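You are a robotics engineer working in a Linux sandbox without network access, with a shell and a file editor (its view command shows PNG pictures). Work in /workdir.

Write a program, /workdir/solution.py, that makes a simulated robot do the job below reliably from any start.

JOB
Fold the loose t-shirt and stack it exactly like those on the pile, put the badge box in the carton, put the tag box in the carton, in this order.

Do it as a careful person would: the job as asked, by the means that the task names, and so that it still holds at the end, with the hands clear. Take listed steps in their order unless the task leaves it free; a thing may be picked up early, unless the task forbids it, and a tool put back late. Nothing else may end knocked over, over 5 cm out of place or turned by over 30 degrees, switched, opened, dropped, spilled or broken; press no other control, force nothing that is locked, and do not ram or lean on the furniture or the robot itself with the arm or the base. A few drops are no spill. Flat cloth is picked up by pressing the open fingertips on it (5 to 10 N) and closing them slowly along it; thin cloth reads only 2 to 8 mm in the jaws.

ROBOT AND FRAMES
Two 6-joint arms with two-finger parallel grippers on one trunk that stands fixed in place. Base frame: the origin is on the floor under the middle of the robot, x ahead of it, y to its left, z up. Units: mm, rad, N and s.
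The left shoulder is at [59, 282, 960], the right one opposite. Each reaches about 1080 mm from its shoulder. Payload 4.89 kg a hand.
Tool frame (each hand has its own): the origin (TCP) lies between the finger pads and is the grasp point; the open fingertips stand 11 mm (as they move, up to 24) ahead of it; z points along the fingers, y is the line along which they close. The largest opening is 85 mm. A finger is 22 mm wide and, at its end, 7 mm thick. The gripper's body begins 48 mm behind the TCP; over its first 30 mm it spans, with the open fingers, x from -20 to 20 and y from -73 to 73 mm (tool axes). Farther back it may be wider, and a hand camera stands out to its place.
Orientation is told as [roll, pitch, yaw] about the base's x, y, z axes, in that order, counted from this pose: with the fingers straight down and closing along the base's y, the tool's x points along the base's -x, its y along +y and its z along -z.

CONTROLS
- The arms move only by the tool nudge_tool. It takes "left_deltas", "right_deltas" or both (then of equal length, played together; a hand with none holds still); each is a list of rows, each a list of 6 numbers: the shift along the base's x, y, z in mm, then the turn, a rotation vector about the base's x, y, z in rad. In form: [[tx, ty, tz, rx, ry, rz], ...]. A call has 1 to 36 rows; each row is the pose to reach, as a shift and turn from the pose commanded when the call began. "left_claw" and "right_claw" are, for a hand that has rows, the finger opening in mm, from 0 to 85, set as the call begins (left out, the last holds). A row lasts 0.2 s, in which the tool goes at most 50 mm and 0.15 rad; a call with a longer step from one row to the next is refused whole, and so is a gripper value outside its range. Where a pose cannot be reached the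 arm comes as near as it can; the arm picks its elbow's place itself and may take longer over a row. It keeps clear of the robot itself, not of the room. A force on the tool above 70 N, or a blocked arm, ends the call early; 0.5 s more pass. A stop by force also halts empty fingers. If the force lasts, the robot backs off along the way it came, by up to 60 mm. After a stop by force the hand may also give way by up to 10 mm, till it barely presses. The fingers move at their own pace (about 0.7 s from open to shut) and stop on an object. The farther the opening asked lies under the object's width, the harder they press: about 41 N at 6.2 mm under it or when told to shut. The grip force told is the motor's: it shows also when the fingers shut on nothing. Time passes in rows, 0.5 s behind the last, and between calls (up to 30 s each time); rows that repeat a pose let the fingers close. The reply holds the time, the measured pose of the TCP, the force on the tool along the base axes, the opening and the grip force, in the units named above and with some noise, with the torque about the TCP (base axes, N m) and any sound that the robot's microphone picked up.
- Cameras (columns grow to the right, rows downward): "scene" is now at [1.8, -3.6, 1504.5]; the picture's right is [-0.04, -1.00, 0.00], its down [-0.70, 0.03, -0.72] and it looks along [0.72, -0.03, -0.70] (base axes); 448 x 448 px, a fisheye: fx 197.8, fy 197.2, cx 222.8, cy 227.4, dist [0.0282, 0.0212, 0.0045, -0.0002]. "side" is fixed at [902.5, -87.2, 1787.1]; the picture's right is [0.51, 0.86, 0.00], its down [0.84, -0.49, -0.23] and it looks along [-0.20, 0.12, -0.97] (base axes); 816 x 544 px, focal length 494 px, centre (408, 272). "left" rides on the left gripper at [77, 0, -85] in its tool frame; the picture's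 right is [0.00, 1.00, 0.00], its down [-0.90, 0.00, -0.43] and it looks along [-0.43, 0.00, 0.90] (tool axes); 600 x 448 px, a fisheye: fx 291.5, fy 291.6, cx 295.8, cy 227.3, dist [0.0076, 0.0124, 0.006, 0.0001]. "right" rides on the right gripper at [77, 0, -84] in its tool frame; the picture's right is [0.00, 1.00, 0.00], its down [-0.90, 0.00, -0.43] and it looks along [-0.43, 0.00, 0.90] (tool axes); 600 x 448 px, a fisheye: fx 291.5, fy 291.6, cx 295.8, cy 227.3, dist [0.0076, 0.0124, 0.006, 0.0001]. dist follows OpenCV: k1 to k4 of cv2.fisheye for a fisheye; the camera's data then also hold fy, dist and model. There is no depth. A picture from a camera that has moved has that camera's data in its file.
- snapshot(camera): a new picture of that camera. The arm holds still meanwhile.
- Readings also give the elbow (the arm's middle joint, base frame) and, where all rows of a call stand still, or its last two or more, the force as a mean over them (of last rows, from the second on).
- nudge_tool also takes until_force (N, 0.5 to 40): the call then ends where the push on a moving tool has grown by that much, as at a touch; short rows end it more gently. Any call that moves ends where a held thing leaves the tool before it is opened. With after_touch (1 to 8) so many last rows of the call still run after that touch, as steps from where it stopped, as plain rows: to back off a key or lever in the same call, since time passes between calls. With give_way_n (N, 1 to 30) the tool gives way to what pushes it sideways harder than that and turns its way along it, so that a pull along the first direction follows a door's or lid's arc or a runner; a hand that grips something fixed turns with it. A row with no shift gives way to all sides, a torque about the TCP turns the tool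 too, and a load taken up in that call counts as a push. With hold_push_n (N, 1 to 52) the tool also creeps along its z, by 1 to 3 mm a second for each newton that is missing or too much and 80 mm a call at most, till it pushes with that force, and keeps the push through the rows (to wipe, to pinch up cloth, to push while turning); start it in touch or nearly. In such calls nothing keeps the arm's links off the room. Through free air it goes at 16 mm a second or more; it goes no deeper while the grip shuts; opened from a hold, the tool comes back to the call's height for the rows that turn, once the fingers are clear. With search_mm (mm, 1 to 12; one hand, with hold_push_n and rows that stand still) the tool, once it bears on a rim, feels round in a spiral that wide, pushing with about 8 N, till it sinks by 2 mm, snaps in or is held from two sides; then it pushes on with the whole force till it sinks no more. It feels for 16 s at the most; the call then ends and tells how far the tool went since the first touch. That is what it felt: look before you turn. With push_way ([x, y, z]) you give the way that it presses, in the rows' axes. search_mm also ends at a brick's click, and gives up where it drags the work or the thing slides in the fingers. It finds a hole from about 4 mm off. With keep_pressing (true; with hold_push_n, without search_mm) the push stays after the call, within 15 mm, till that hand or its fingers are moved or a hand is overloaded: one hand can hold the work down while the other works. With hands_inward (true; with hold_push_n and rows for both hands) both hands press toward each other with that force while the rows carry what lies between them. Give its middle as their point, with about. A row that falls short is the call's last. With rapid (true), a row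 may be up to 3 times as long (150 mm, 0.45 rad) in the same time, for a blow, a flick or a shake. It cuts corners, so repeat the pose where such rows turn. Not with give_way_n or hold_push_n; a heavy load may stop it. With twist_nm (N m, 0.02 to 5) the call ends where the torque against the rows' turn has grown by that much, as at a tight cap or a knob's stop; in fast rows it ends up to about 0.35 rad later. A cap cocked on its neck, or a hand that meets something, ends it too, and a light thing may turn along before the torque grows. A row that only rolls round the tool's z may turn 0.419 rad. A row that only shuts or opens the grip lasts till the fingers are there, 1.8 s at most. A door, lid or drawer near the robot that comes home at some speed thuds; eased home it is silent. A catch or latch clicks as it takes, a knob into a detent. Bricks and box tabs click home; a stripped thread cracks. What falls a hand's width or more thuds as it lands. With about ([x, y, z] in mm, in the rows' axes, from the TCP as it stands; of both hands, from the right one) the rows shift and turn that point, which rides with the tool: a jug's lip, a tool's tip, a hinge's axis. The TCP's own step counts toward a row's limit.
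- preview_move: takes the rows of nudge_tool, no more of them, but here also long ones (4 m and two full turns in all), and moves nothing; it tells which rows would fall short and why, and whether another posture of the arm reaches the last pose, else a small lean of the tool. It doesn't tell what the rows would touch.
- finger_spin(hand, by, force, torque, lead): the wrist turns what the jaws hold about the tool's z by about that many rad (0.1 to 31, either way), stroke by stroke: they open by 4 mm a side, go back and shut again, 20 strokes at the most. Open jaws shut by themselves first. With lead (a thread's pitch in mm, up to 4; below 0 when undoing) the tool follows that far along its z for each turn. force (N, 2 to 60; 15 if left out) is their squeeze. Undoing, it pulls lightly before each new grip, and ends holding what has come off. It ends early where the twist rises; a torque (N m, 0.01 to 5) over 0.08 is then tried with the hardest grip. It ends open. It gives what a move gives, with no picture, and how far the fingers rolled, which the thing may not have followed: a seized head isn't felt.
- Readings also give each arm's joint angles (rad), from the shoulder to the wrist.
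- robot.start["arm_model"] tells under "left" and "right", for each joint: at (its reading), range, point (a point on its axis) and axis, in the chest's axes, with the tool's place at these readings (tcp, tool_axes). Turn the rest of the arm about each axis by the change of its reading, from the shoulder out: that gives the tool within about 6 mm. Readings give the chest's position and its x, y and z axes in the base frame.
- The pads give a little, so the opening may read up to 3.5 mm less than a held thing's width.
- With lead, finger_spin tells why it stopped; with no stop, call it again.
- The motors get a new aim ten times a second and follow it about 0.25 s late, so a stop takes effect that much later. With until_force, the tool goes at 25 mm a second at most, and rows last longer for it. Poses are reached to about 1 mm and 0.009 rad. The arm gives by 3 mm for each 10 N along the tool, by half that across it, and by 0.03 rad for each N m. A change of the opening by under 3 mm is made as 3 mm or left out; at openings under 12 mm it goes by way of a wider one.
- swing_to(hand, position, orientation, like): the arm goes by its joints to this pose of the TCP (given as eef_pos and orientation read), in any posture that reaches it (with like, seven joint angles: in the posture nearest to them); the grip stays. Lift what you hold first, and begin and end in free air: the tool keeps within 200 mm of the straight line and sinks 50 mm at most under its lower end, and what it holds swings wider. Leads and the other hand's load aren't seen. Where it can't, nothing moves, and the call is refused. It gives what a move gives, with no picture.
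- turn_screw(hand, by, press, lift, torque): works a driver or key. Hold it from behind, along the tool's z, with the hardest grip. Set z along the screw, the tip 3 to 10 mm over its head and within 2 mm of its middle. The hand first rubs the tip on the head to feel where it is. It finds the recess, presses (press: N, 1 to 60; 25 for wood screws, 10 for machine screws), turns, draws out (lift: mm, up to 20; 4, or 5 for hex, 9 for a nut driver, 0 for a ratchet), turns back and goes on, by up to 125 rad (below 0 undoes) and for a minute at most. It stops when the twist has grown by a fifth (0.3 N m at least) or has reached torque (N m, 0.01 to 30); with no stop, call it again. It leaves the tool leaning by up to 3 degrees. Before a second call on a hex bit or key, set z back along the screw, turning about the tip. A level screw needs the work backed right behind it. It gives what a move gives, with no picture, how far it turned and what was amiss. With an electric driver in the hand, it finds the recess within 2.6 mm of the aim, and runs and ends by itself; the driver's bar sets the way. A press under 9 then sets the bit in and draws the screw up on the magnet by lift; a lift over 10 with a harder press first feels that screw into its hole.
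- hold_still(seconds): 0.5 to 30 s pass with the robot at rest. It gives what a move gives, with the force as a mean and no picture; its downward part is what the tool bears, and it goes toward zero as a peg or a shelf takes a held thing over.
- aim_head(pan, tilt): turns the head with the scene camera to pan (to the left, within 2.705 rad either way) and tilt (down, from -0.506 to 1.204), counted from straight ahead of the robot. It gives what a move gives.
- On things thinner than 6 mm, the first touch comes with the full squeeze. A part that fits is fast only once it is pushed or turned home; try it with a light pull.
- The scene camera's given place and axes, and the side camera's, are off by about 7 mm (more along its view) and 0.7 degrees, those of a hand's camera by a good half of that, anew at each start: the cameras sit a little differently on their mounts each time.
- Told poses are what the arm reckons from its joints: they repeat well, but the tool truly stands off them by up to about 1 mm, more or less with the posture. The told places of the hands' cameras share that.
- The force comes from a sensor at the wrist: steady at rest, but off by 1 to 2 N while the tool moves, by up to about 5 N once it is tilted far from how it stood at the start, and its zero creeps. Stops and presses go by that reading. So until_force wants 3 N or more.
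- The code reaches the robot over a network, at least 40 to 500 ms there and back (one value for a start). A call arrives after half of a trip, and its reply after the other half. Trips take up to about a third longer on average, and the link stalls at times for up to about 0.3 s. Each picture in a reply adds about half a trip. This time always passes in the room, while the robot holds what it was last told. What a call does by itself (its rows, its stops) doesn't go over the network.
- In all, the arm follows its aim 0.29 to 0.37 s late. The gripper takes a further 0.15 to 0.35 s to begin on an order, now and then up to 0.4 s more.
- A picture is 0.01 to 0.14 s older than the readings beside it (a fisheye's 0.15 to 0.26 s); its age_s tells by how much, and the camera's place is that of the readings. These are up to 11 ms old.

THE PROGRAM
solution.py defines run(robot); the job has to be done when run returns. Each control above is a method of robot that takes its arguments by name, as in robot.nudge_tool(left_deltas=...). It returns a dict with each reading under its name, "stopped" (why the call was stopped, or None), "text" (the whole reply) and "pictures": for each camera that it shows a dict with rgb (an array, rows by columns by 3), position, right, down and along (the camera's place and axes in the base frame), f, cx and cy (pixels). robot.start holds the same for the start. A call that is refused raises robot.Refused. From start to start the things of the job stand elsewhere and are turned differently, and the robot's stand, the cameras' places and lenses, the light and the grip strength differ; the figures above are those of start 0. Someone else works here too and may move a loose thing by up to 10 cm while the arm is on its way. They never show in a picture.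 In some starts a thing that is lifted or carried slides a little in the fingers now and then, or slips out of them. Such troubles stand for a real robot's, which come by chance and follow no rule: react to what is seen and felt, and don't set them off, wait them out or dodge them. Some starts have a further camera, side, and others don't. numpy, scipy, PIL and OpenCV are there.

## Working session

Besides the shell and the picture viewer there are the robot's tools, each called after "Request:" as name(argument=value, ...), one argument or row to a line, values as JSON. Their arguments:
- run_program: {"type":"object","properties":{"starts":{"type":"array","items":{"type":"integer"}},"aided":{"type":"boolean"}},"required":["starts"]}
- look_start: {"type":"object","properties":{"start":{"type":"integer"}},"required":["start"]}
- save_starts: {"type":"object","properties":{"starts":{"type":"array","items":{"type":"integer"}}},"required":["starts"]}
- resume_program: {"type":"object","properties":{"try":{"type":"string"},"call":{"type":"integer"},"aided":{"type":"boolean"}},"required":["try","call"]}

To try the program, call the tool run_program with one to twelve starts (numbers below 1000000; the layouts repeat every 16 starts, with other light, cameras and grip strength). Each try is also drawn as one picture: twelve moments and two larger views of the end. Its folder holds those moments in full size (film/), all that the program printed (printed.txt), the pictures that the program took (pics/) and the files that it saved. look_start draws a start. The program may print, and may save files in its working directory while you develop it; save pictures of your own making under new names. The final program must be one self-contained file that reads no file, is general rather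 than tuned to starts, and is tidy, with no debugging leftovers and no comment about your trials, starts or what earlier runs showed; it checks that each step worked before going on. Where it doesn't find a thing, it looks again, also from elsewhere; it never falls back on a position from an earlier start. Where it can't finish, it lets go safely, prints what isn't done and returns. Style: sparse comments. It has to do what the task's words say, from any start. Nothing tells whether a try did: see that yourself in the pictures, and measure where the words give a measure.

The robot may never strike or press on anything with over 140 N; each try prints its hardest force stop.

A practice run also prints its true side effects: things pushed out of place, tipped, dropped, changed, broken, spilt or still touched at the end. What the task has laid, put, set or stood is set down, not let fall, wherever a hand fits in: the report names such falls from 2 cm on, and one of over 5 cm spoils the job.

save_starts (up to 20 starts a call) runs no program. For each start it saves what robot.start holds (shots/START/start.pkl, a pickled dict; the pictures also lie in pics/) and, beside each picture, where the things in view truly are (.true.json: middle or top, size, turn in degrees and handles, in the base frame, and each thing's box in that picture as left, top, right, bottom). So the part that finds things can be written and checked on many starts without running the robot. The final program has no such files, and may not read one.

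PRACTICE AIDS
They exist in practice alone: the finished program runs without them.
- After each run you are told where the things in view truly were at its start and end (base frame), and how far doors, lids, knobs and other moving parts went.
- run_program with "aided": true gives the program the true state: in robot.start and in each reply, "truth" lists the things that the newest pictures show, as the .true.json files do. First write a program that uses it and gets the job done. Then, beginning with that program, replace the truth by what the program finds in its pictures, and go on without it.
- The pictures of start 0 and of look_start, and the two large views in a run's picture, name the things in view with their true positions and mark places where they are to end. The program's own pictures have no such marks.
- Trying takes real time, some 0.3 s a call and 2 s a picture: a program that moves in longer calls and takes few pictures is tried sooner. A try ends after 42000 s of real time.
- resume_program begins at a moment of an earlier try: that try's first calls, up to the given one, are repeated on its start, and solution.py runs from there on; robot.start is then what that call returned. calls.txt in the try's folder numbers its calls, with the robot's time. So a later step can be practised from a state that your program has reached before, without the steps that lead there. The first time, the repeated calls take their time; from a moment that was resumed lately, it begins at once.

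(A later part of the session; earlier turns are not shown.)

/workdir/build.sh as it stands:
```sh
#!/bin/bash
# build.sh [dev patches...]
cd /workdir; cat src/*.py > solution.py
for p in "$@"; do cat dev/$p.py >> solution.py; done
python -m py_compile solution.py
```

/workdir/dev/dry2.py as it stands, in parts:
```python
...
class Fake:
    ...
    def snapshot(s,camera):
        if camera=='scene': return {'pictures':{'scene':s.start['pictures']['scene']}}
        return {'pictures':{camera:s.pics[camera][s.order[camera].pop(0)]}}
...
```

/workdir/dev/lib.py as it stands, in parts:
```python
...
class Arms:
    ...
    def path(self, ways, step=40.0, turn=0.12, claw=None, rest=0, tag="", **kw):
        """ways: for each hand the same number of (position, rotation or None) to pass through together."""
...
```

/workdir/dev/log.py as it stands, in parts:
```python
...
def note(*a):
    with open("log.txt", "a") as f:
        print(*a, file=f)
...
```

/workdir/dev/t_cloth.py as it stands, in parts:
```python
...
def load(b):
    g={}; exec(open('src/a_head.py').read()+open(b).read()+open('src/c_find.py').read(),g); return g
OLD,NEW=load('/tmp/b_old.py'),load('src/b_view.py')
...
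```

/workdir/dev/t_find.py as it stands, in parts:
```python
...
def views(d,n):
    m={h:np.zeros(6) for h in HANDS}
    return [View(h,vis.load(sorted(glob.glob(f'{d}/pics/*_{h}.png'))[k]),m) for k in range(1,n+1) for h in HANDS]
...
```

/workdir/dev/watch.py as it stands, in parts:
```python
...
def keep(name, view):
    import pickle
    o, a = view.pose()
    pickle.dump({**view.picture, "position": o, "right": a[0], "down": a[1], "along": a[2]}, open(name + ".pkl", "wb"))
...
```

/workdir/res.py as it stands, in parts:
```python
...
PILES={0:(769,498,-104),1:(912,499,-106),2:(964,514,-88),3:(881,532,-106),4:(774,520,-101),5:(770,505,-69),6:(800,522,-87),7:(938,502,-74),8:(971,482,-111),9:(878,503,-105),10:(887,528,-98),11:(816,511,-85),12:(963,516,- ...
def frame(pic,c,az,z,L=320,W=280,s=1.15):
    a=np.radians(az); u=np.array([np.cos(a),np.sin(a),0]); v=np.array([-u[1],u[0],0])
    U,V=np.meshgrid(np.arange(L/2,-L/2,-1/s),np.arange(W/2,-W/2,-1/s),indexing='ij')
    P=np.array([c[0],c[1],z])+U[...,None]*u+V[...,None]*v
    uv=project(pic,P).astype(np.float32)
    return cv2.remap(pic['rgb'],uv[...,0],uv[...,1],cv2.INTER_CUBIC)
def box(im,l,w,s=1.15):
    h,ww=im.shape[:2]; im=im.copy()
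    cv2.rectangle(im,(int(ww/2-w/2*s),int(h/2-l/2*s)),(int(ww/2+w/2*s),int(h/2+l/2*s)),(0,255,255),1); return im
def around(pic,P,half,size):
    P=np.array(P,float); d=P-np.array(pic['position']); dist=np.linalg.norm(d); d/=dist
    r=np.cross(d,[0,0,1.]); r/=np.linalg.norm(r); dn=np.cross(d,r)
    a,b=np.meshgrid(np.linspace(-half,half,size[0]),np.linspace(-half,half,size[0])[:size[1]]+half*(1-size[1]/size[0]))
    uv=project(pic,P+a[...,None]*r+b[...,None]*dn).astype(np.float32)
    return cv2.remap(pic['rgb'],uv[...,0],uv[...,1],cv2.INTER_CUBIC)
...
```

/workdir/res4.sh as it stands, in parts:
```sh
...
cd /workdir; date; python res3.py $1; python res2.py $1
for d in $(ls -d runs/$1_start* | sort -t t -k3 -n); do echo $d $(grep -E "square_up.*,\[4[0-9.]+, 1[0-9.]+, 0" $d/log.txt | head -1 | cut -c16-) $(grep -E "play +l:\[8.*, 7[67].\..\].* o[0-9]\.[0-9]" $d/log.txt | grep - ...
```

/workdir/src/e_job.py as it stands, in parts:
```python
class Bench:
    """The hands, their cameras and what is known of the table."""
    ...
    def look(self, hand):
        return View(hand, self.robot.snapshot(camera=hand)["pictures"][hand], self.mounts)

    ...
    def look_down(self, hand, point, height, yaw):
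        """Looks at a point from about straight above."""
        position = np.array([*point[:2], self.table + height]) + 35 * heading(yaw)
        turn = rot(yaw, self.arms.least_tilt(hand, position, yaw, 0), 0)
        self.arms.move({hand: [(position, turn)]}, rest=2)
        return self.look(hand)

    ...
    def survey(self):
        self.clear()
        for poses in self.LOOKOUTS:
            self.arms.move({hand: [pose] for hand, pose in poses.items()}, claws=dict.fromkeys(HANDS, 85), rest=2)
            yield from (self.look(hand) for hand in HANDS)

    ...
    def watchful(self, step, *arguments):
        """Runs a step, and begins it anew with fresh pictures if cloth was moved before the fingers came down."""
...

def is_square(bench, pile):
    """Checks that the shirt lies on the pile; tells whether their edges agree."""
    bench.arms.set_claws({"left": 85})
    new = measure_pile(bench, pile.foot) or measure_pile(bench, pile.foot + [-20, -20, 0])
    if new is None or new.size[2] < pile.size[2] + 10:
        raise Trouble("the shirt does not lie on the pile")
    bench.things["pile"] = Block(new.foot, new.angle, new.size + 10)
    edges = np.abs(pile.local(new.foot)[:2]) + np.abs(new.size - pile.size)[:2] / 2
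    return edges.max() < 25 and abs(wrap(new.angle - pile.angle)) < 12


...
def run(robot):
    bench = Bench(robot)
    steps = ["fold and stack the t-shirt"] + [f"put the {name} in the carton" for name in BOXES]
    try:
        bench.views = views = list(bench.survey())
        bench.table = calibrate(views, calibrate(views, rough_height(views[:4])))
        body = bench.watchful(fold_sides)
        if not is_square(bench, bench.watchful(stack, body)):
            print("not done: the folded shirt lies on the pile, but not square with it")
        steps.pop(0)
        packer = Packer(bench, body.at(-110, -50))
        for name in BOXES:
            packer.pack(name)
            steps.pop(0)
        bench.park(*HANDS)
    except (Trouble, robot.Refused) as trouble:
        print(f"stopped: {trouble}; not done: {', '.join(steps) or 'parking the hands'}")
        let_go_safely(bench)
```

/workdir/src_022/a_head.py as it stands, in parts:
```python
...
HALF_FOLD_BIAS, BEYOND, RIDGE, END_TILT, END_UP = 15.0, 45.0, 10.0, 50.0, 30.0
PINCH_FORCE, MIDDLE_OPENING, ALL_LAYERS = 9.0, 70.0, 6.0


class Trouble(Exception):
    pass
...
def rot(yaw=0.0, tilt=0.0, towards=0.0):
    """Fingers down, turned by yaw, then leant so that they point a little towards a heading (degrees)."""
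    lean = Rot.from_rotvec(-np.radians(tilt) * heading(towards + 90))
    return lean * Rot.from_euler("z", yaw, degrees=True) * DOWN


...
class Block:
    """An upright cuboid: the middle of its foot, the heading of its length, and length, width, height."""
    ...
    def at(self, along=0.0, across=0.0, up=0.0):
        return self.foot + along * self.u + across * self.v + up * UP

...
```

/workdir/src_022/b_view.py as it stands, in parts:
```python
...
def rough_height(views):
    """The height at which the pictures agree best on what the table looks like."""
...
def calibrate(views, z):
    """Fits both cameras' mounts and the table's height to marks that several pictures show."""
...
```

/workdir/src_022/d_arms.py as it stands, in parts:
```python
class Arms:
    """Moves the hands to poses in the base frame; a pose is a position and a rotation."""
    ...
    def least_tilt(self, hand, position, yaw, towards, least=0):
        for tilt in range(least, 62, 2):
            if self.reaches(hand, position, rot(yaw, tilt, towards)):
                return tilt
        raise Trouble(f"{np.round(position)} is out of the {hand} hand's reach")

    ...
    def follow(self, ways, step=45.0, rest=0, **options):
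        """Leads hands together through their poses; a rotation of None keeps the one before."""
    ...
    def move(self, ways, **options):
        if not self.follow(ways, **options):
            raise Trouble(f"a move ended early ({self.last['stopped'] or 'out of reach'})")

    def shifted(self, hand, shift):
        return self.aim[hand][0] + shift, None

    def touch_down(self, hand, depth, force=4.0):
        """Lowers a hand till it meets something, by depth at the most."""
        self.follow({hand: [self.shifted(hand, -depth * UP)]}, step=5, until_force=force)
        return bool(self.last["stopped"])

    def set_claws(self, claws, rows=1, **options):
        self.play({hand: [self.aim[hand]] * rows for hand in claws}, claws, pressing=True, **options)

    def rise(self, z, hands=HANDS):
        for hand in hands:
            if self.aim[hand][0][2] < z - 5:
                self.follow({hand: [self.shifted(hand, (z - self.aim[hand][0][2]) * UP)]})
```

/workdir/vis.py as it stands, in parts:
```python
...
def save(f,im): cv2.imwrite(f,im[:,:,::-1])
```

View /tmp/a.png

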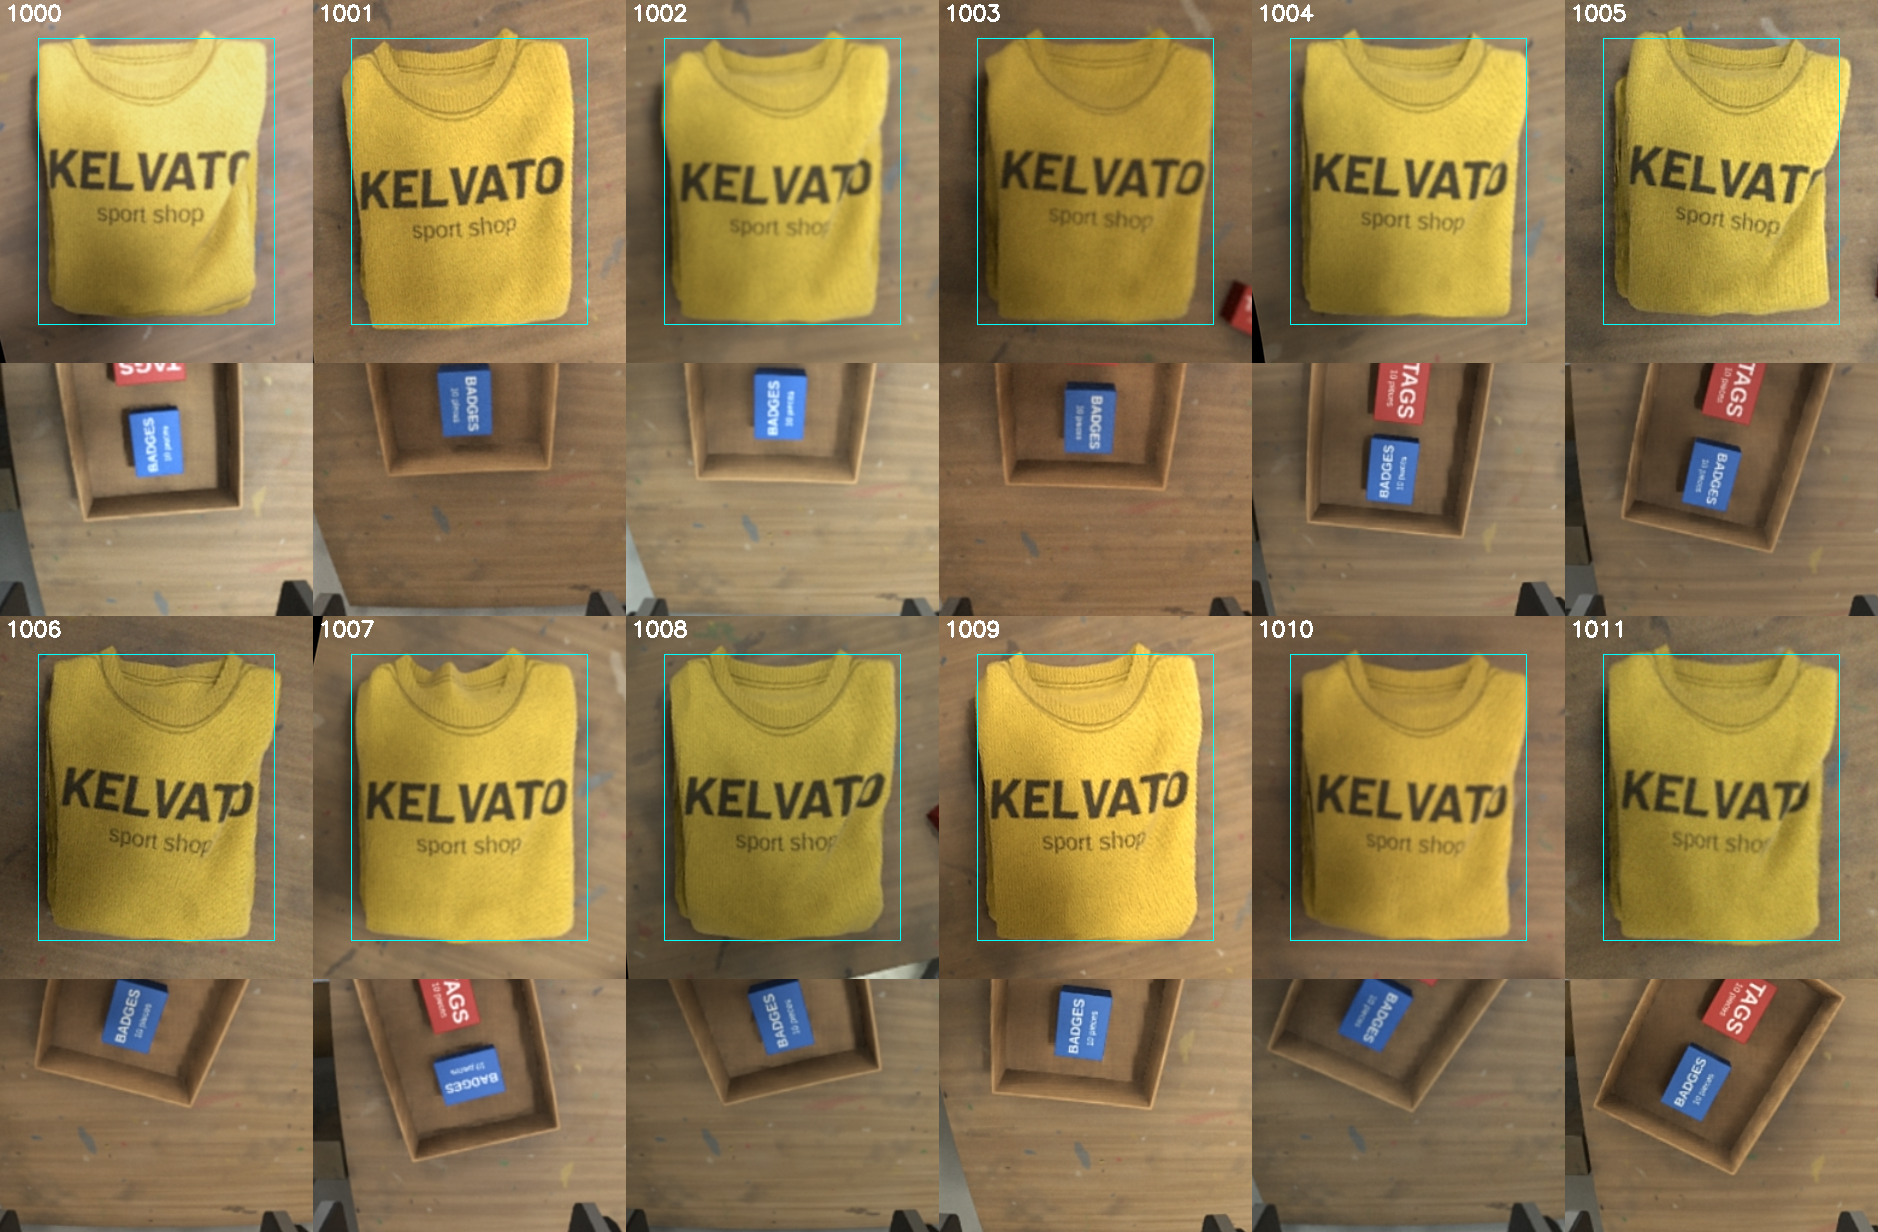

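```bash
cd /workdir; ls dev; grep -il -E "pat\b|smooth|stroke|flatten" dev/*.py; cat dev/var.py dev/v018.py dev/shirt_only.py; cat res2.py
```

```text
boxes_only.py
cmp.py
dry.py
dry2.py
e1.py
e2.py
e3.py
e4.py
e5.py
e6.py
e7.py
final_check.py
lib.py
log.py
reach.py
shirt_only.py
survey_only.py
t_cal.py
t_cal2.py
t_cloth.py
t_find.py
t_hang.py
t_light.py
t_mask.py
t_show.py
t_stay.py
v011.py
v012.py
v013.py
v014.py
v015.py
v018.py
var.py
watch.py
which.py


SIG = {0: [620, 280, 1059], 1: [663, 256, 1071], 2: [681, 332, 988], 3: [691, 224, 986], 4: [580, 254, 1039], 5: [654, 220, 1072], 6: [698, 366, 1045], 7: [577, 231, 1075], 8: [721, 357, 993], 9: [519, 212, 980], 10: [623, 337, 1002], 11: [667, 281, 1032], 12: [574, 232, 1022], 13: [385, 618, 993], 14: [527, 191, 1034], 15: [623, 210, 1039]}


BASE = dict()
VAR = {4: dict(ALL_LAYERS=None), 9: dict(ALL_LAYERS=None)}


class Once:
    def __init__(s): s.n = 0
    def __lt__(s, o):
        s.n += 1
        return s.n > 1 and 6.0 < o


def run(robot):
    p = np.array(robot.start["left_eef_pos"]); k = min(SIG, key=lambda k: np.linalg.norm(p - SIG[k]))
    globals().update(BASE); globals().update(VAR.get(k, {})); note(k, BASE, VAR.get(k))
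    if ALL_LAYERS is None: globals()["ALL_LAYERS"] = Once()
    bench = Bench(robot)
    try:
        bench.views = views = list(bench.survey())
        bench.table = calibrate(views, calibrate(views, rough_height(views[:4])))
        body = bench.watchful(fold_sides)
        note("STRIP", [t for t in robot.snapshot(camera="scene").get("truth", []) if t["name"] == "yellow t-shirt"])
        is_square(bench, bench.watchful(stack, body))
    except (Trouble, robot.Refused) as trouble:
        print("stopped", trouble)
# res2.py RUN : strip, final top view with the pile's true box, flank and hang view for each start
import sys,glob,pickle,os
from res import *
PILES[15]=(827,526,-71)
cols=[]
for d in sorted(glob.glob(f'runs/{sys.argv[1]}_start*'),key=lambda d:int(d.split('start')[1])):
    k=int(d.split('start')[1]); px,py,yaw=PILES[k%16]
    def get(n,f,shape):
        p=f'{d}/{n}.pkl'
        return f(pickle.load(open(p,'rb'))) if os.path.exists(p) else np.zeros((*shape,3),np.uint8)
    W=322
    a=get('top',lambda p:box(frame(p,(px,py),yaw+90,808),229,189),(368,W)); cv2.putText(a,str(k),(5,20),0,0.7,(255,255,255),2)
    cols.append(np.vstack([get('strip',lambda p:frame(p,(830,110),0,752,L=480),(552,W)),a,get('flank',lambda p:around(p,(px,py,790),160,(W,170)),(170,W)),get('hang',lambda p:around(p,(812,110,920),160,(W,W)),(W,W))]))
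save('/tmp/a.png',np.hstack(cols))
```

```bash
cd /workdir && cat > dev/pat.py <<'E'


def record(bench, pile, tag):
    arms = bench.arms
    arms.rise(bench.table + 200, ["left"]); arms.set_claws({"left": 85})
    keep("top" + tag, bench.look_down("left", pile.foot, 290, -90))
    keep("flank" + tag, bench.look("right"))
    note("REC" + tag, [t for t in bench.robot.snapshot(camera="left").get("truth", []) if t["name"] == "yellow t-shirt"])


def pat(bench, pile, spots, force, opening, stroke=None):
    arms = bench.arms
    for along, across in spots:
        p = pile.at(along, across, pile.size[2] + 75)
        r = rot(pile.angle, arms.least_tilt("left", p, pile.angle, 0), 0)
        arms.move({"left": [(p, r)]}, claws={"left": opening})
        arms.touch_down("left", 60, force)
        if stroke is not None:
            arms.follow({"left": [arms.shifted("left", stroke[0] * pile.u + stroke[1] * pile.v)]}, step=5)
        arms.rise(p[2], ["left"])


def run(robot):
    p = np.array(robot.start["left_eef_pos"]); k = min(SIG, key=lambda k: np.linalg.norm(p - SIG[k]))
    bench = Bench(robot)
    try:
        bench.views = views = list(bench.survey())
        bench.table = calibrate(views, calibrate(views, rough_height(views[:4])))
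        body = bench.watchful(fold_sides)
        pile = bench.watchful(stack, body)
        bench.arms.move({"right": [([720, 150, 850], rot(70, 60, 70))]}, rest=1)
        record(bench, pile, "0")
        if k in (0, 4, 5):
            pat(bench, pile, [(-85, 0), (-30, 0), (25, 0)], 10, 85)
            record(bench, pile, "1")
            pat(bench, pile, [(-10, -45)], 3, 0, (0, -15))
            record(bench, pile, "2")
        else:
            pat(bench, pile, [(-85, -45), (-85, 45), (-20, -45), (-20, 45)], 20, 25)
            record(bench, pile, "1")
            pat(bench, pile, [(-70, 0)], 3, 85, (-12, 0))
            record(bench, pile, "2")
    except (Trouble, robot.Refused) as trouble:
        print("stopped", trouble)
E
cat > dev/res_pat.py <<'E'
import sys,glob,pickle,os,ast; sys.path.insert(0,'/workdir')
from res import *
PILES[15]=(827,526,-71)
cols=[]
for d in sorted(glob.glob(f'runs/{sys.argv[1]}_start*'),key=lambda d:int(d.split('start')[1])):
    k=int(d.split('start')[1]); px,py,yaw=PILES[k%16]; a=np.radians(yaw+90); R=np.array([[np.cos(a),np.sin(a)],[-np.sin(a),np.cos(a)]])
    f=lambda p:np.rint((np.array(p)[...,:2]-[px,py])@R.T).astype(int).tolist()
    for l in open(d+'/log.txt'):
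        if l.startswith('REC'):
            t=ast.literal_eval(l[l.index('['):])[0]; c=sorted(f(t['corners']),key=lambda p:(p[0]<0,p[1]<0))
            print(k,l[:4],f"top {t['top_z']:.0f} z{t['centre'][2]:.0f} c{f(t['centre'])} {c} neck{f(t['neck'])} open {t['lies_open']}".replace(', ',','))
    def get(n,f,shape):
        p=f'{d}/{n}.pkl'
        return f(pickle.load(open(p,'rb'))) if os.path.exists(p) else np.zeros((*shape,3),np.uint8)
    W=300; parts=[]
    for t in '012':
        im=get('top'+t,lambda p:box(frame(p,(px,py),yaw+90,803,L=270,W=250,s=1.2),229,189,1.2),(324,W)); cv2.putText(im,f'{k}/{t}',(5,20),0,0.6,(255,255,255),2)
        parts+=[im,get('flank'+t,lambda p:around(p,(px,py,790),140,(W,110)),(110,W))]
    cols.append(np.vstack(parts))
save('/tmp/a.png',np.hstack(cols))
E
./build.sh log watch var pat
```

```text
(no output)
```

Request:
run_program(
  starts=[0,4,5,6,11,13],
  aided=true,
)

```text
start 0: the program ran to its end; ended at 123 s after 68 calls; force stops 0; side effects: none; picture: runs/025_start0/film.png
truly, at the start (base frame, mm): yellow t-shirt middle [841.0, 99.0, 747.0], its own corners (two of the hem, then the upper outer ends) [[610.0, 265.0, 747.0], [610.0, -68.0, 747.0], [956.0, -154.0, 748.0], [956.0, 351.0, 748.0]], the middle of its top edge [1044.0, 99.0, 747.0], 100% lying open; badge box middle [781.0, -135.0, 758.0], turned -101.0 degrees; order carton top [955.0, -259.0, 749.0], turned -74.0 degrees; tag box middle [714.0, 332.0, 758.0], turned -65.0 degrees; folded yellow t-shirt middle [769.0, 498.0, 776.0], turned -104.0 degrees; folded yellow t-shirt middle [767.0, 500.0, 755.0], turned -107.0 degrees
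truly, at the end (base frame, mm): yellow t-shirt middle [763.0, 496.0, 800.0], its own corners (two of the hem, then the upper outer ends) [[818.0, 481.0, 789.0], [822.0, 492.0, 798.0], [833.0, 527.0, 802.0], [799.0, 421.0, 801.0]], the middle of its top edge [874.0, 469.0, 788.0], 27% lying open; badge box middle [781.0, -135.0, 758.0], turned -101.0 degrees; order carton top [955.0, -259.0, 749.0], turned -74.0 degrees; tag box middle [714.0, 332.0, 758.0], turned -65.0 degrees; folded yellow t-shirt middle [769.0, 498.0, 776.0], turned -104.0 degrees; folded yellow t-shirt middle [767.0, 500.0, 755.0], turned -107.0 degrees

start 4: the program ran to its end; ended at 127 s after 68 calls; force stops 0; side effects: none; picture: runs/025_start4/film.png
truly, at the start (base frame, mm): yellow t-shirt middle [841.0, 99.0, 747.0], its own corners (two of the hem, then the upper outer ends) [[610.0, 265.0, 747.0], [610.0, -68.0, 747.0], [956.0, -154.0, 748.0], [956.0, 351.0, 748.0]], the middle of its top edge [1044.0, 99.0, 747.0], 100% lying open; badge box middle [725.0, -143.0, 758.0], turned -99.0 degrees; order carton top [892.0, -336.0, 749.0], turned -60.0 degrees; tag box middle [824.0, 316.0, 758.0], turned -97.0 degrees; folded yellow t-shirt middle [774.0, 520.0, 776.0], turned -101.0 degrees; folded yellow t-shirt middle [772.0, 519.0, 755.0], turned -103.0 degrees
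truly, at the end (base frame, mm): yellow t-shirt middle [768.0, 518.0, 800.0], its own corners (two of the hem, then the upper outer ends) [[826.0, 515.0, 790.0], [829.0, 515.0, 796.0], [834.0, 553.0, 796.0], [808.0, 445.0, 804.0]], the middle of its top edge [882.0, 499.0, 788.0], 27% lying open; badge box middle [725.0, -143.0, 758.0], turned -99.0 degrees; order carton top [892.0, -336.0, 749.0], turned -60.0 degrees; tag box middle [824.0, 316.0, 758.0], turned -97.0 degrees; folded yellow t-shirt middle [774.0, 520.0, 776.0], turned -100.0 degrees; folded yellow t-shirt middle [772.0, 519.0, 755.0], turned -103.0 degrees

start 5: the program ran to its end; ended at 142 s after 68 calls; force stops 0; side effects: none; picture: runs/025_start5/film.png
truly, at the start (base frame, mm): yellow t-shirt middle [841.0, 99.0, 747.0], its own corners (two of the hem, then the upper outer ends) [[610.0, 265.0, 747.0], [610.0, -68.0, 747.0], [956.0, -154.0, 748.0], [956.0, 351.0, 748.0]], the middle of its top edge [1044.0, 99.0, 747.0], 100% lying open; badge box middle [807.0, -151.0, 758.0], turned -84.0 degrees; order carton top [954.0, -313.0, 749.0], turned -110.0 degrees; tag box middle [722.0, 304.0, 758.0], turned -60.0 degrees; folded yellow t-shirt middle [770.0, 505.0, 776.0], turned -69.0 degrees; folded yellow t-shirt middle [768.0, 510.0, 755.0], turned -72.0 degrees
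truly, at the end (base frame, mm): yellow t-shirt middle [766.0, 503.0, 799.0], its own corners (two of the hem, then the upper outer ends) [[830.0, 534.0, 791.0], [835.0, 530.0, 794.0], [820.0, 553.0, 796.0], [838.0, 470.0, 803.0]], the middle of its top edge [873.0, 555.0, 787.0], 28% lying open; badge box middle [807.0, -151.0, 758.0], turned -84.0 degrees; order carton top [954.0, -313.0, 749.0], turned -110.0 degrees; tag box middle [722.0, 304.0, 758.0], turned -60.0 degrees; folded yellow t-shirt middle [770.0, 505.0, 776.0], turned -69.0 degrees; folded yellow t-shirt middle [768.0, 510.0, 755.0], turned -72.0 degrees

start 6: the program ran to its end; ended at 149 s after 71 calls; force stops 0; side effects: none; picture: runs/025_start6/film.png
truly, at the start (base frame, mm): yellow t-shirt middle [841.0, 99.0, 747.0], its own corners (two of the hem, then the upper outer ends) [[610.0, 265.0, 747.0], [610.0, -68.0, 747.0], [956.0, -154.0, 748.0], [956.0, 351.0, 748.0]], the middle of its top edge [1044.0, 99.0, 747.0], 100% lying open; badge box middle [801.0, -201.0, 758.0], turned -69.0 degrees; order carton top [965.0, -288.0, 749.0], turned -54.0 degrees; tag box middle [846.0, 347.0, 758.0], turned -110.0 degrees; folded yellow t-shirt middle [800.0, 522.0, 776.0], turned -87.0 degrees; folded yellow t-shirt middle [800.0, 527.0, 755.0], turned -89.0 degrees
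truly, at the end (base frame, mm): yellow t-shirt middle [790.0, 517.0, 800.0], its own corners (two of the hem, then the upper outer ends) [[869.0, 524.0, 791.0], [863.0, 523.0, 799.0], [846.0, 579.0, 798.0], [843.0, 455.0, 810.0]], the middle of its top edge [903.0, 521.0, 788.0], 26% lying open; badge box middle [801.0, -201.0, 758.0], turned -69.0 degrees; order carton top [965.0, -288.0, 749.0], turned -54.0 degrees; tag box middle [846.0, 347.0, 758.0], turned -110.0 degrees; folded yellow t-shirt middle [800.0, 522.0, 776.0], turned -87.0 degrees; folded yellow t-shirt middle [800.0, 527.0, 755.0], turned -89.0 degrees

start 11: the program ran to its end; ended at 133 s after 71 calls; force stops 0; side effects: none; picture: runs/025_start11/film.png
truly, at the start (base frame, mm): yellow t-shirt middle [841.0, 99.0, 747.0], its own corners (two of the hem, then the upper outer ends) [[610.0, 265.0, 747.0], [610.0, -68.0, 747.0], [956.0, -154.0, 748.0], [956.0, 351.0, 748.0]], the middle of its top edge [1044.0, 99.0, 747.0], 100% lying open; badge box middle [761.0, -112.0, 758.0], turned -86.0 degrees; order carton top [946.0, -258.0, 749.0], turned -93.0 degrees; tag box middle [710.0, 345.0, 758.0], turned -109.0 degrees; folded yellow t-shirt middle [816.0, 511.0, 776.0], turned -85.0 degrees; folded yellow t-shirt middle [816.0, 517.0, 755.0], turned -88.0 degrees; carton middle [946.0, -258.0, 767.0], turned -93.0 degrees
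truly, at the end (base frame, mm): yellow t-shirt middle [803.0, 512.0, 800.0], its own corners (two of the hem, then the upper outer ends) [[870.0, 521.0, 797.0], [869.0, 534.0, 801.0], [850.0, 559.0, 799.0], [864.0, 456.0, 801.0]], the middle of its top edge [914.0, 532.0, 788.0], 26% lying open; badge box middle [761.0, -112.0, 758.0], turned -86.0 degrees; order carton top [946.0, -258.0, 749.0], turned -93.0 degrees; tag box middle [710.0, 345.0, 758.0], turned -109.0 degrees; folded yellow t-shirt middle [816.0, 511.0, 776.0], turned -85.0 degrees; folded yellow t-shirt middle [816.0, 517.0, 755.0], turned -88.0 degrees

start 13: the program ran to its end; ended at 133 s after 71 calls; force stops 0; side effects: none; picture: runs/025_start13/film.png
truly, at the start (base frame, mm): yellow t-shirt middle [841.0, 99.0, 747.0], its own corners (two of the hem, then the upper outer ends) [[610.0, 265.0, 747.0], [610.0, -68.0, 747.0], [956.0, -154.0, 748.0], [956.0, 351.0, 748.0]], the middle of its top edge [1044.0, 99.0, 747.0], 100% lying open; badge box middle [823.0, -151.0, 758.0], turned -59.0 degrees; order carton top [875.0, -328.0, 749.0], turned -104.0 degrees; tag box middle [744.0, 316.0, 758.0], turned -100.0 degrees; carton middle [875.0, -328.0, 767.0], turned -104.0 degrees
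truly, at the end (base frame, mm): yellow t-shirt middle [841.0, 490.0, 800.0], its own corners (two of the hem, then the upper outer ends) [[912.0, 486.0, 796.0], [913.0, 501.0, 804.0], [909.0, 535.0, 804.0], [893.0, 421.0, 804.0]], the middle of its top edge [952.0, 484.0, 788.0], 26% lying open; badge box middle [823.0, -151.0, 758.0], turned -59.0 degrees; order carton top [875.0, -328.0, 749.0], turned -104.0 degrees; tag box middle [744.0, 316.0, 758.0], turned -100.0 degrees; folded yellow t-shirt middle [851.0, 489.0, 776.0], turned -94.0 degrees; folded yellow t-shirt middle [849.0, 488.0, 755.0], turned -97.0 degrees
```

```bash
cd /workdir && ./build.sh && cmp solution.py solution_024.py && echo restored; python dev/res_pat.py 025; cat runs/025_start*/printed.txt
```

```text
restored
0 REC0 top 827 z804 c[-5,0] [[99,92],[101,-95],[-93,84],[-102,-80]] neck[108,2] open 0.26
0 REC1 top 820 z800 c[-6,0] [[101,92],[100,-97],[-94,84],[-100,-82]] neck[106,2] open 0.27
0 REC2 top 820 z800 c[-5,-3] [[101,87],[102,-103],[-94,81],[-101,-82]] neck[109,-3] open 0.27
4 REC0 top 827 z804 c[-7,0] [[99,93],[107,-89],[-105,77],[-108,-69]] neck[107,9] open 0.26
4 REC1 top 820 z800 c[-6,0] [[100,95],[109,-91],[-104,79],[-111,-68]] neck[109,9] open 0.27
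4 REC2 top 821 z800 c[-6,-3] [[103,84],[113,-90],[-101,75],[-111,-69]] neck[110,0] open 0.27
5 REC0 top 823 z802 c[-5,1] [[108,90],[112,-82],[-108,78],[-103,-78]] neck[114,14] open 0.27
5 REC1 top 817 z799 c[-5,2] [[108,91],[113,-83],[-108,80],[-106,-79]] neck[114,14] open 0.27
5 REC2 top 818 z799 c[-4,0] [[99,98],[117,-81],[-105,78],[-105,-79]] neck[114,10] open 0.28
6 REC0 top 826 z802 c[-5,-3] [[103,86],[105,-97],[-104,77],[-101,-77]] neck[109,-7] open 0.26
6 REC1 top 818 z800 c[-8,-5] [[99,85],[102,-97],[-105,78],[-113,-70]] neck[106,-8] open 0.27
6 REC2 top 817 z800 c[-10,-4] [[96,85],[99,-96],[-110,78],[-116,-70]] neck[103,-6] open 0.26
11 REC0 top 828 z803 c[-7,3] [[101,91],[117,-74],[-108,76],[-107,-79]] neck[108,15] open 0.26
11 REC1 top 823 z801 c[-9,3] [[97,90],[113,-74],[-108,78],[-109,-80]] neck[104,15] open 0.26
11 REC2 top 822 z800 c[-13,2] [[94,86],[107,-78],[-115,77],[-112,-80]] neck[99,12] open 0.26
13 REC0 top 822 z802 c[-3,2] [[102,89],[105,-97],[-100,81],[-98,-82]] neck[110,1] open 0.27
13 REC1 top 820 z800 c[-7,1] [[95,90],[101,-97],[-104,81],[-101,-83]] neck[104,1] open 0.26
13 REC2 top 820 z800 c[-10,0] [[91,91],[98,-95],[-106,81],[-102,-83]] neck[101,2] open 0.26
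```

View /tmp/a.png

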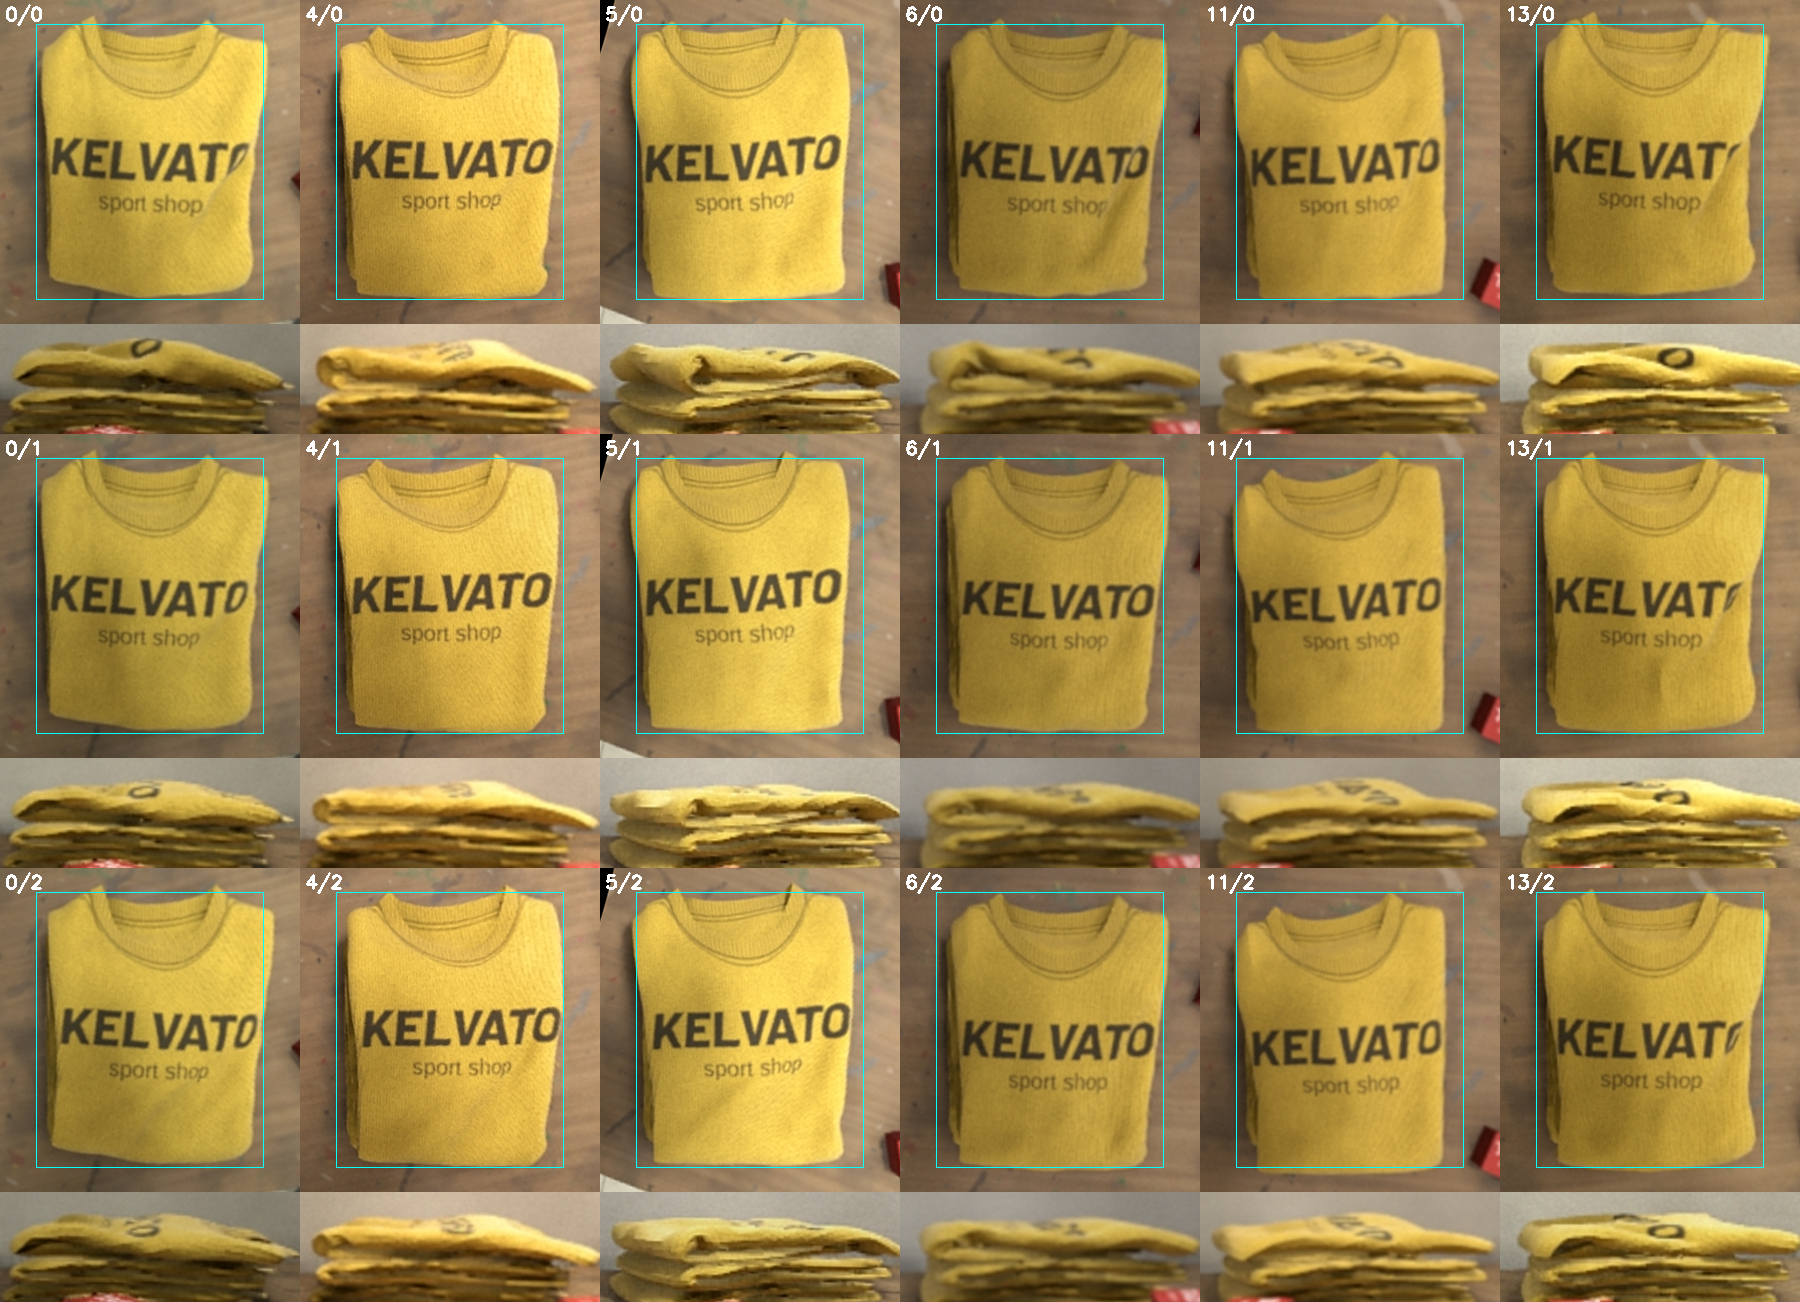

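```bash
cd /workdir; grep -E "pat |touch_down|rise|record" runs/025_start0/log.txt | tail -22 | cut -c1-130; cat > /tmp/r.py <<'E'
import sys,pickle; sys.path.insert(0,'/workdir')
exec(''.join(open(f'src/{n}.py').read() for n in ('a_head','d_arms')))
from res import PILES
PILES[15]=(827,526,-71)
class R: pass
for k in range(16):
    r=R(); r.start=pickle.load(open(f'shots/{k}/start.pkl','rb')); A=Arms(r)
    px,py,yaw=PILES[k]; pile=Block([px,py,745],yaw+90,[220,183,38])
    out=[]
    for along in (-85,-35,15,55):
        out.append([A.least_tilt('left',pile.at(along,0,up),pile.angle,pile.angle) for up in (60,113)])
    print(k,PILES[k],out)
E
python /tmp/r.py
```

```text
[  19.0   107] touch_down l:[1005.3, 184.1, 772.5] F[0.3, -0.3, 0.4] o40.3 g0.1 ! stopped in row 6 (left hand): the force on the t
[  20.9   177] touch_down r:[634.8, 170.3, 770.2] F[-0.3, -0.1, 1.5] o40.6 g0.1 ! stopped in row 6 (right hand): the force on the 
[  87.6  1694] pat        l:[685.0, 518.6, 855.9] F[0.6, -0.6, -0.2] o85.1 g0.1  
[  90.8  1786] touch_down l:[686.0, 518.8, 807.0] F[-0.4, -0.8, 3.4] o85.1 g1.6 ! stopped in row 12 (left hand): the force on the 
[  91.9  1827] rise       l:[685.3, 518.7, 854.2] F[0.0, -0.4, -0.1] o85.1 g0.0  
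[  93.0  1829] pat        l:[738.3, 505.5, 856.6] F[-0.2, -0.2, -0.1] o85.1 g0.1  
[  96.2  1939] touch_down l:[739.5, 505.8, 807.0] F[-0.8, -0.5, 3.7] o85.1 g1.3 ! stopped in row 12 (left hand): the force on the 
[  97.4  1985] rise       l:[738.4, 505.8, 854.7] F[1.0, -0.6, -0.1] o85.1 g0.0  
[  98.6  1988] pat        l:[790.8, 491.3, 854.7] F[-0.1, 0.3, 0.2] o85.1 g0.1  
[ 101.8  2055] touch_down l:[791.3, 492.0, 810.2] F[0.2, -0.3, 3.9] o85.8 g1.8 ! stopped in row 12 (left hand): the force on the t
[ 102.9  2087] rise       l:[790.9, 490.6, 854.2] F[0.3, -0.6, -1.1] o85.1 g0.0  
[ 104.0  2089] rise       l:[790.3, 490.6, 943.5] F[0.3, -0.7, -0.9] o85.1 g0.0  
[ 111.3  2108] pat        l:[746.4, 457.0, 856.1] F[1.0, -0.8, -0.1] o0.0 g32.7  
[ 113.6  2161] touch_down l:[746.5, 457.2, 826.4] F[-0.7, -0.6, 1.4] o0.0 g33.0 ! stopped in row 8 (left hand): the force on the t
[ 114.9  2204] pat        l:[742.6, 442.3, 825.9] F[0.7, -0.1, 1.2] o0.0 g33.2  
[ 115.8  2230] rise       l:[742.8, 442.7, 855.0] F[0.2, -1.0, 0.0] o0.0 g33.1  
[ 116.9  2239] rise       l:[742.3, 442.5, 943.5] F[-0.1, -0.6, -1.2] o0.0 g32.9  
0 (769, 498, -104) [[0, 0], [0, 0], [0, 0], [0, 0]]
1 (912, 499, -106) [[0, 0], [0, 0], [0, 0], [0, 2]]
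2 (964, 514, -88) [[0, 0], [0, 0], [4, 6], [14, 16]]
3 (881, 532, -106) [[0, 0], [0, 0], [0, 0], [0, 0]]
4 (774, 520, -101) [[0, 0], [0, 0], [0, 0], [0, 0]]
5 (770, 505, -69) [[0, 0], [0, 0], [0, 0], [0, 0]]
6 (800, 522, -87) [[0, 0], [0, 0], [0, 0], [0, 0]]
7 (938, 502, -74) [[0, 0], [0, 0], [0, 0], [8, 8]]
8 (971, 482, -111) [[0, 0], [0, 0], [6, 6], [14, 16]]
9 (878, 503, -105) [[0, 0], [0, 0], [0, 0], [0, 0]]
10 (887, 528, -98) [[0, 0], [0, 0], [0, 0], [0, 0]]
11 (816, 511, -85) [[0, 0], [0, 0], [0, 0], [0, 0]]
12 (963, 516, -107) [[0, 0], [0, 0], [4, 6], [14, 14]]
13 (851, 489, -94) [[0, 0], [0, 0], [0, 0], [0, 0]]
14 (966, 467, -78) [[0, 0], [0, 0], [4, 6], [14, 14]]
15 (827, 526, -71) [[0, 0], [0, 0], [0, 0], [0, 0]]
```

```bash
cd /workdir && python - <<'E'
s=open('src/e_job.py').read()
s=s.replace('''def is_square(bench, pile):
    """Checks that the shirt lies on the pile; tells whether their edges agree."""
    bench.arms.set_claws({"left": 85})
''','''def pat_flat(bench, pile):
    """Presses the air out of the laid shirt with the open fingertips."""
    arms = bench.arms
    for along, across, opening in PATS:
        above = pile.at(along, across, pile.size[2] + 85)
        turn = rot(pile.angle, arms.least_tilt("left", above, pile.angle, pile.angle), pile.angle)
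        arms.move({"left": [(above, turn)]}, claws={"left": opening})
        arms.touch_down("left", 75, PAT_FORCE)
        arms.rise(above[2], ["left"])
    arms.rise(bench.table + 200, ["left"])


def is_square(bench, pile):
    """Checks that the shirt lies on the pile; tells whether their edges agree."""
    bench.arms.set_claws({"left": 85})
''')
s=s.replace('''        if not is_square(bench, bench.watchful(stack, body)):
''','''        pile = bench.watchful(stack, body)
        pat_flat(bench, pile)
        if not is_square(bench, pile):
''')
open('src/e_job.py','w').write(s)
s=open('src/a_head.py').read()
s=s.replace('''PINCH_FORCE, MIDDLE_OPENING, ALL_LAYERS = 9.0, 70.0, 6.0
''','''PINCH_FORCE, MIDDLE_OPENING, ALL_LAYERS = 9.0, 70.0, 6.0
# Pats along and across the pile from its middle, each with its finger opening.
PATS, PAT_FORCE = ((-85, 0, 85), (-30, 0, 85), (25, 0, 85)), 10.0
''')
open('src/a_head.py','w').write(s)
s=open('dev/pat.py').read()
s=s[:s.index('        if k in (0, 4, 5)')]+'''        pat_flat(bench, pile)
        record(bench, pile, "1")
        globals()["PATS"] = [(-30, 0, 25), (15, 0, 25), (55, 0, 45)] if k in (2, 8, 1) else [(-5, -22, 85), (-5, 22, 85), (55, 0, 85)]
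        pat_flat(bench, pile)
        record(bench, pile, "2")
    except (Trouble, robot.Refused) as trouble:
        print("stopped", trouble)
'''
open('dev/pat.py','w').write(s)
E
./build.sh log watch var pat
```

```text
(no output)
```

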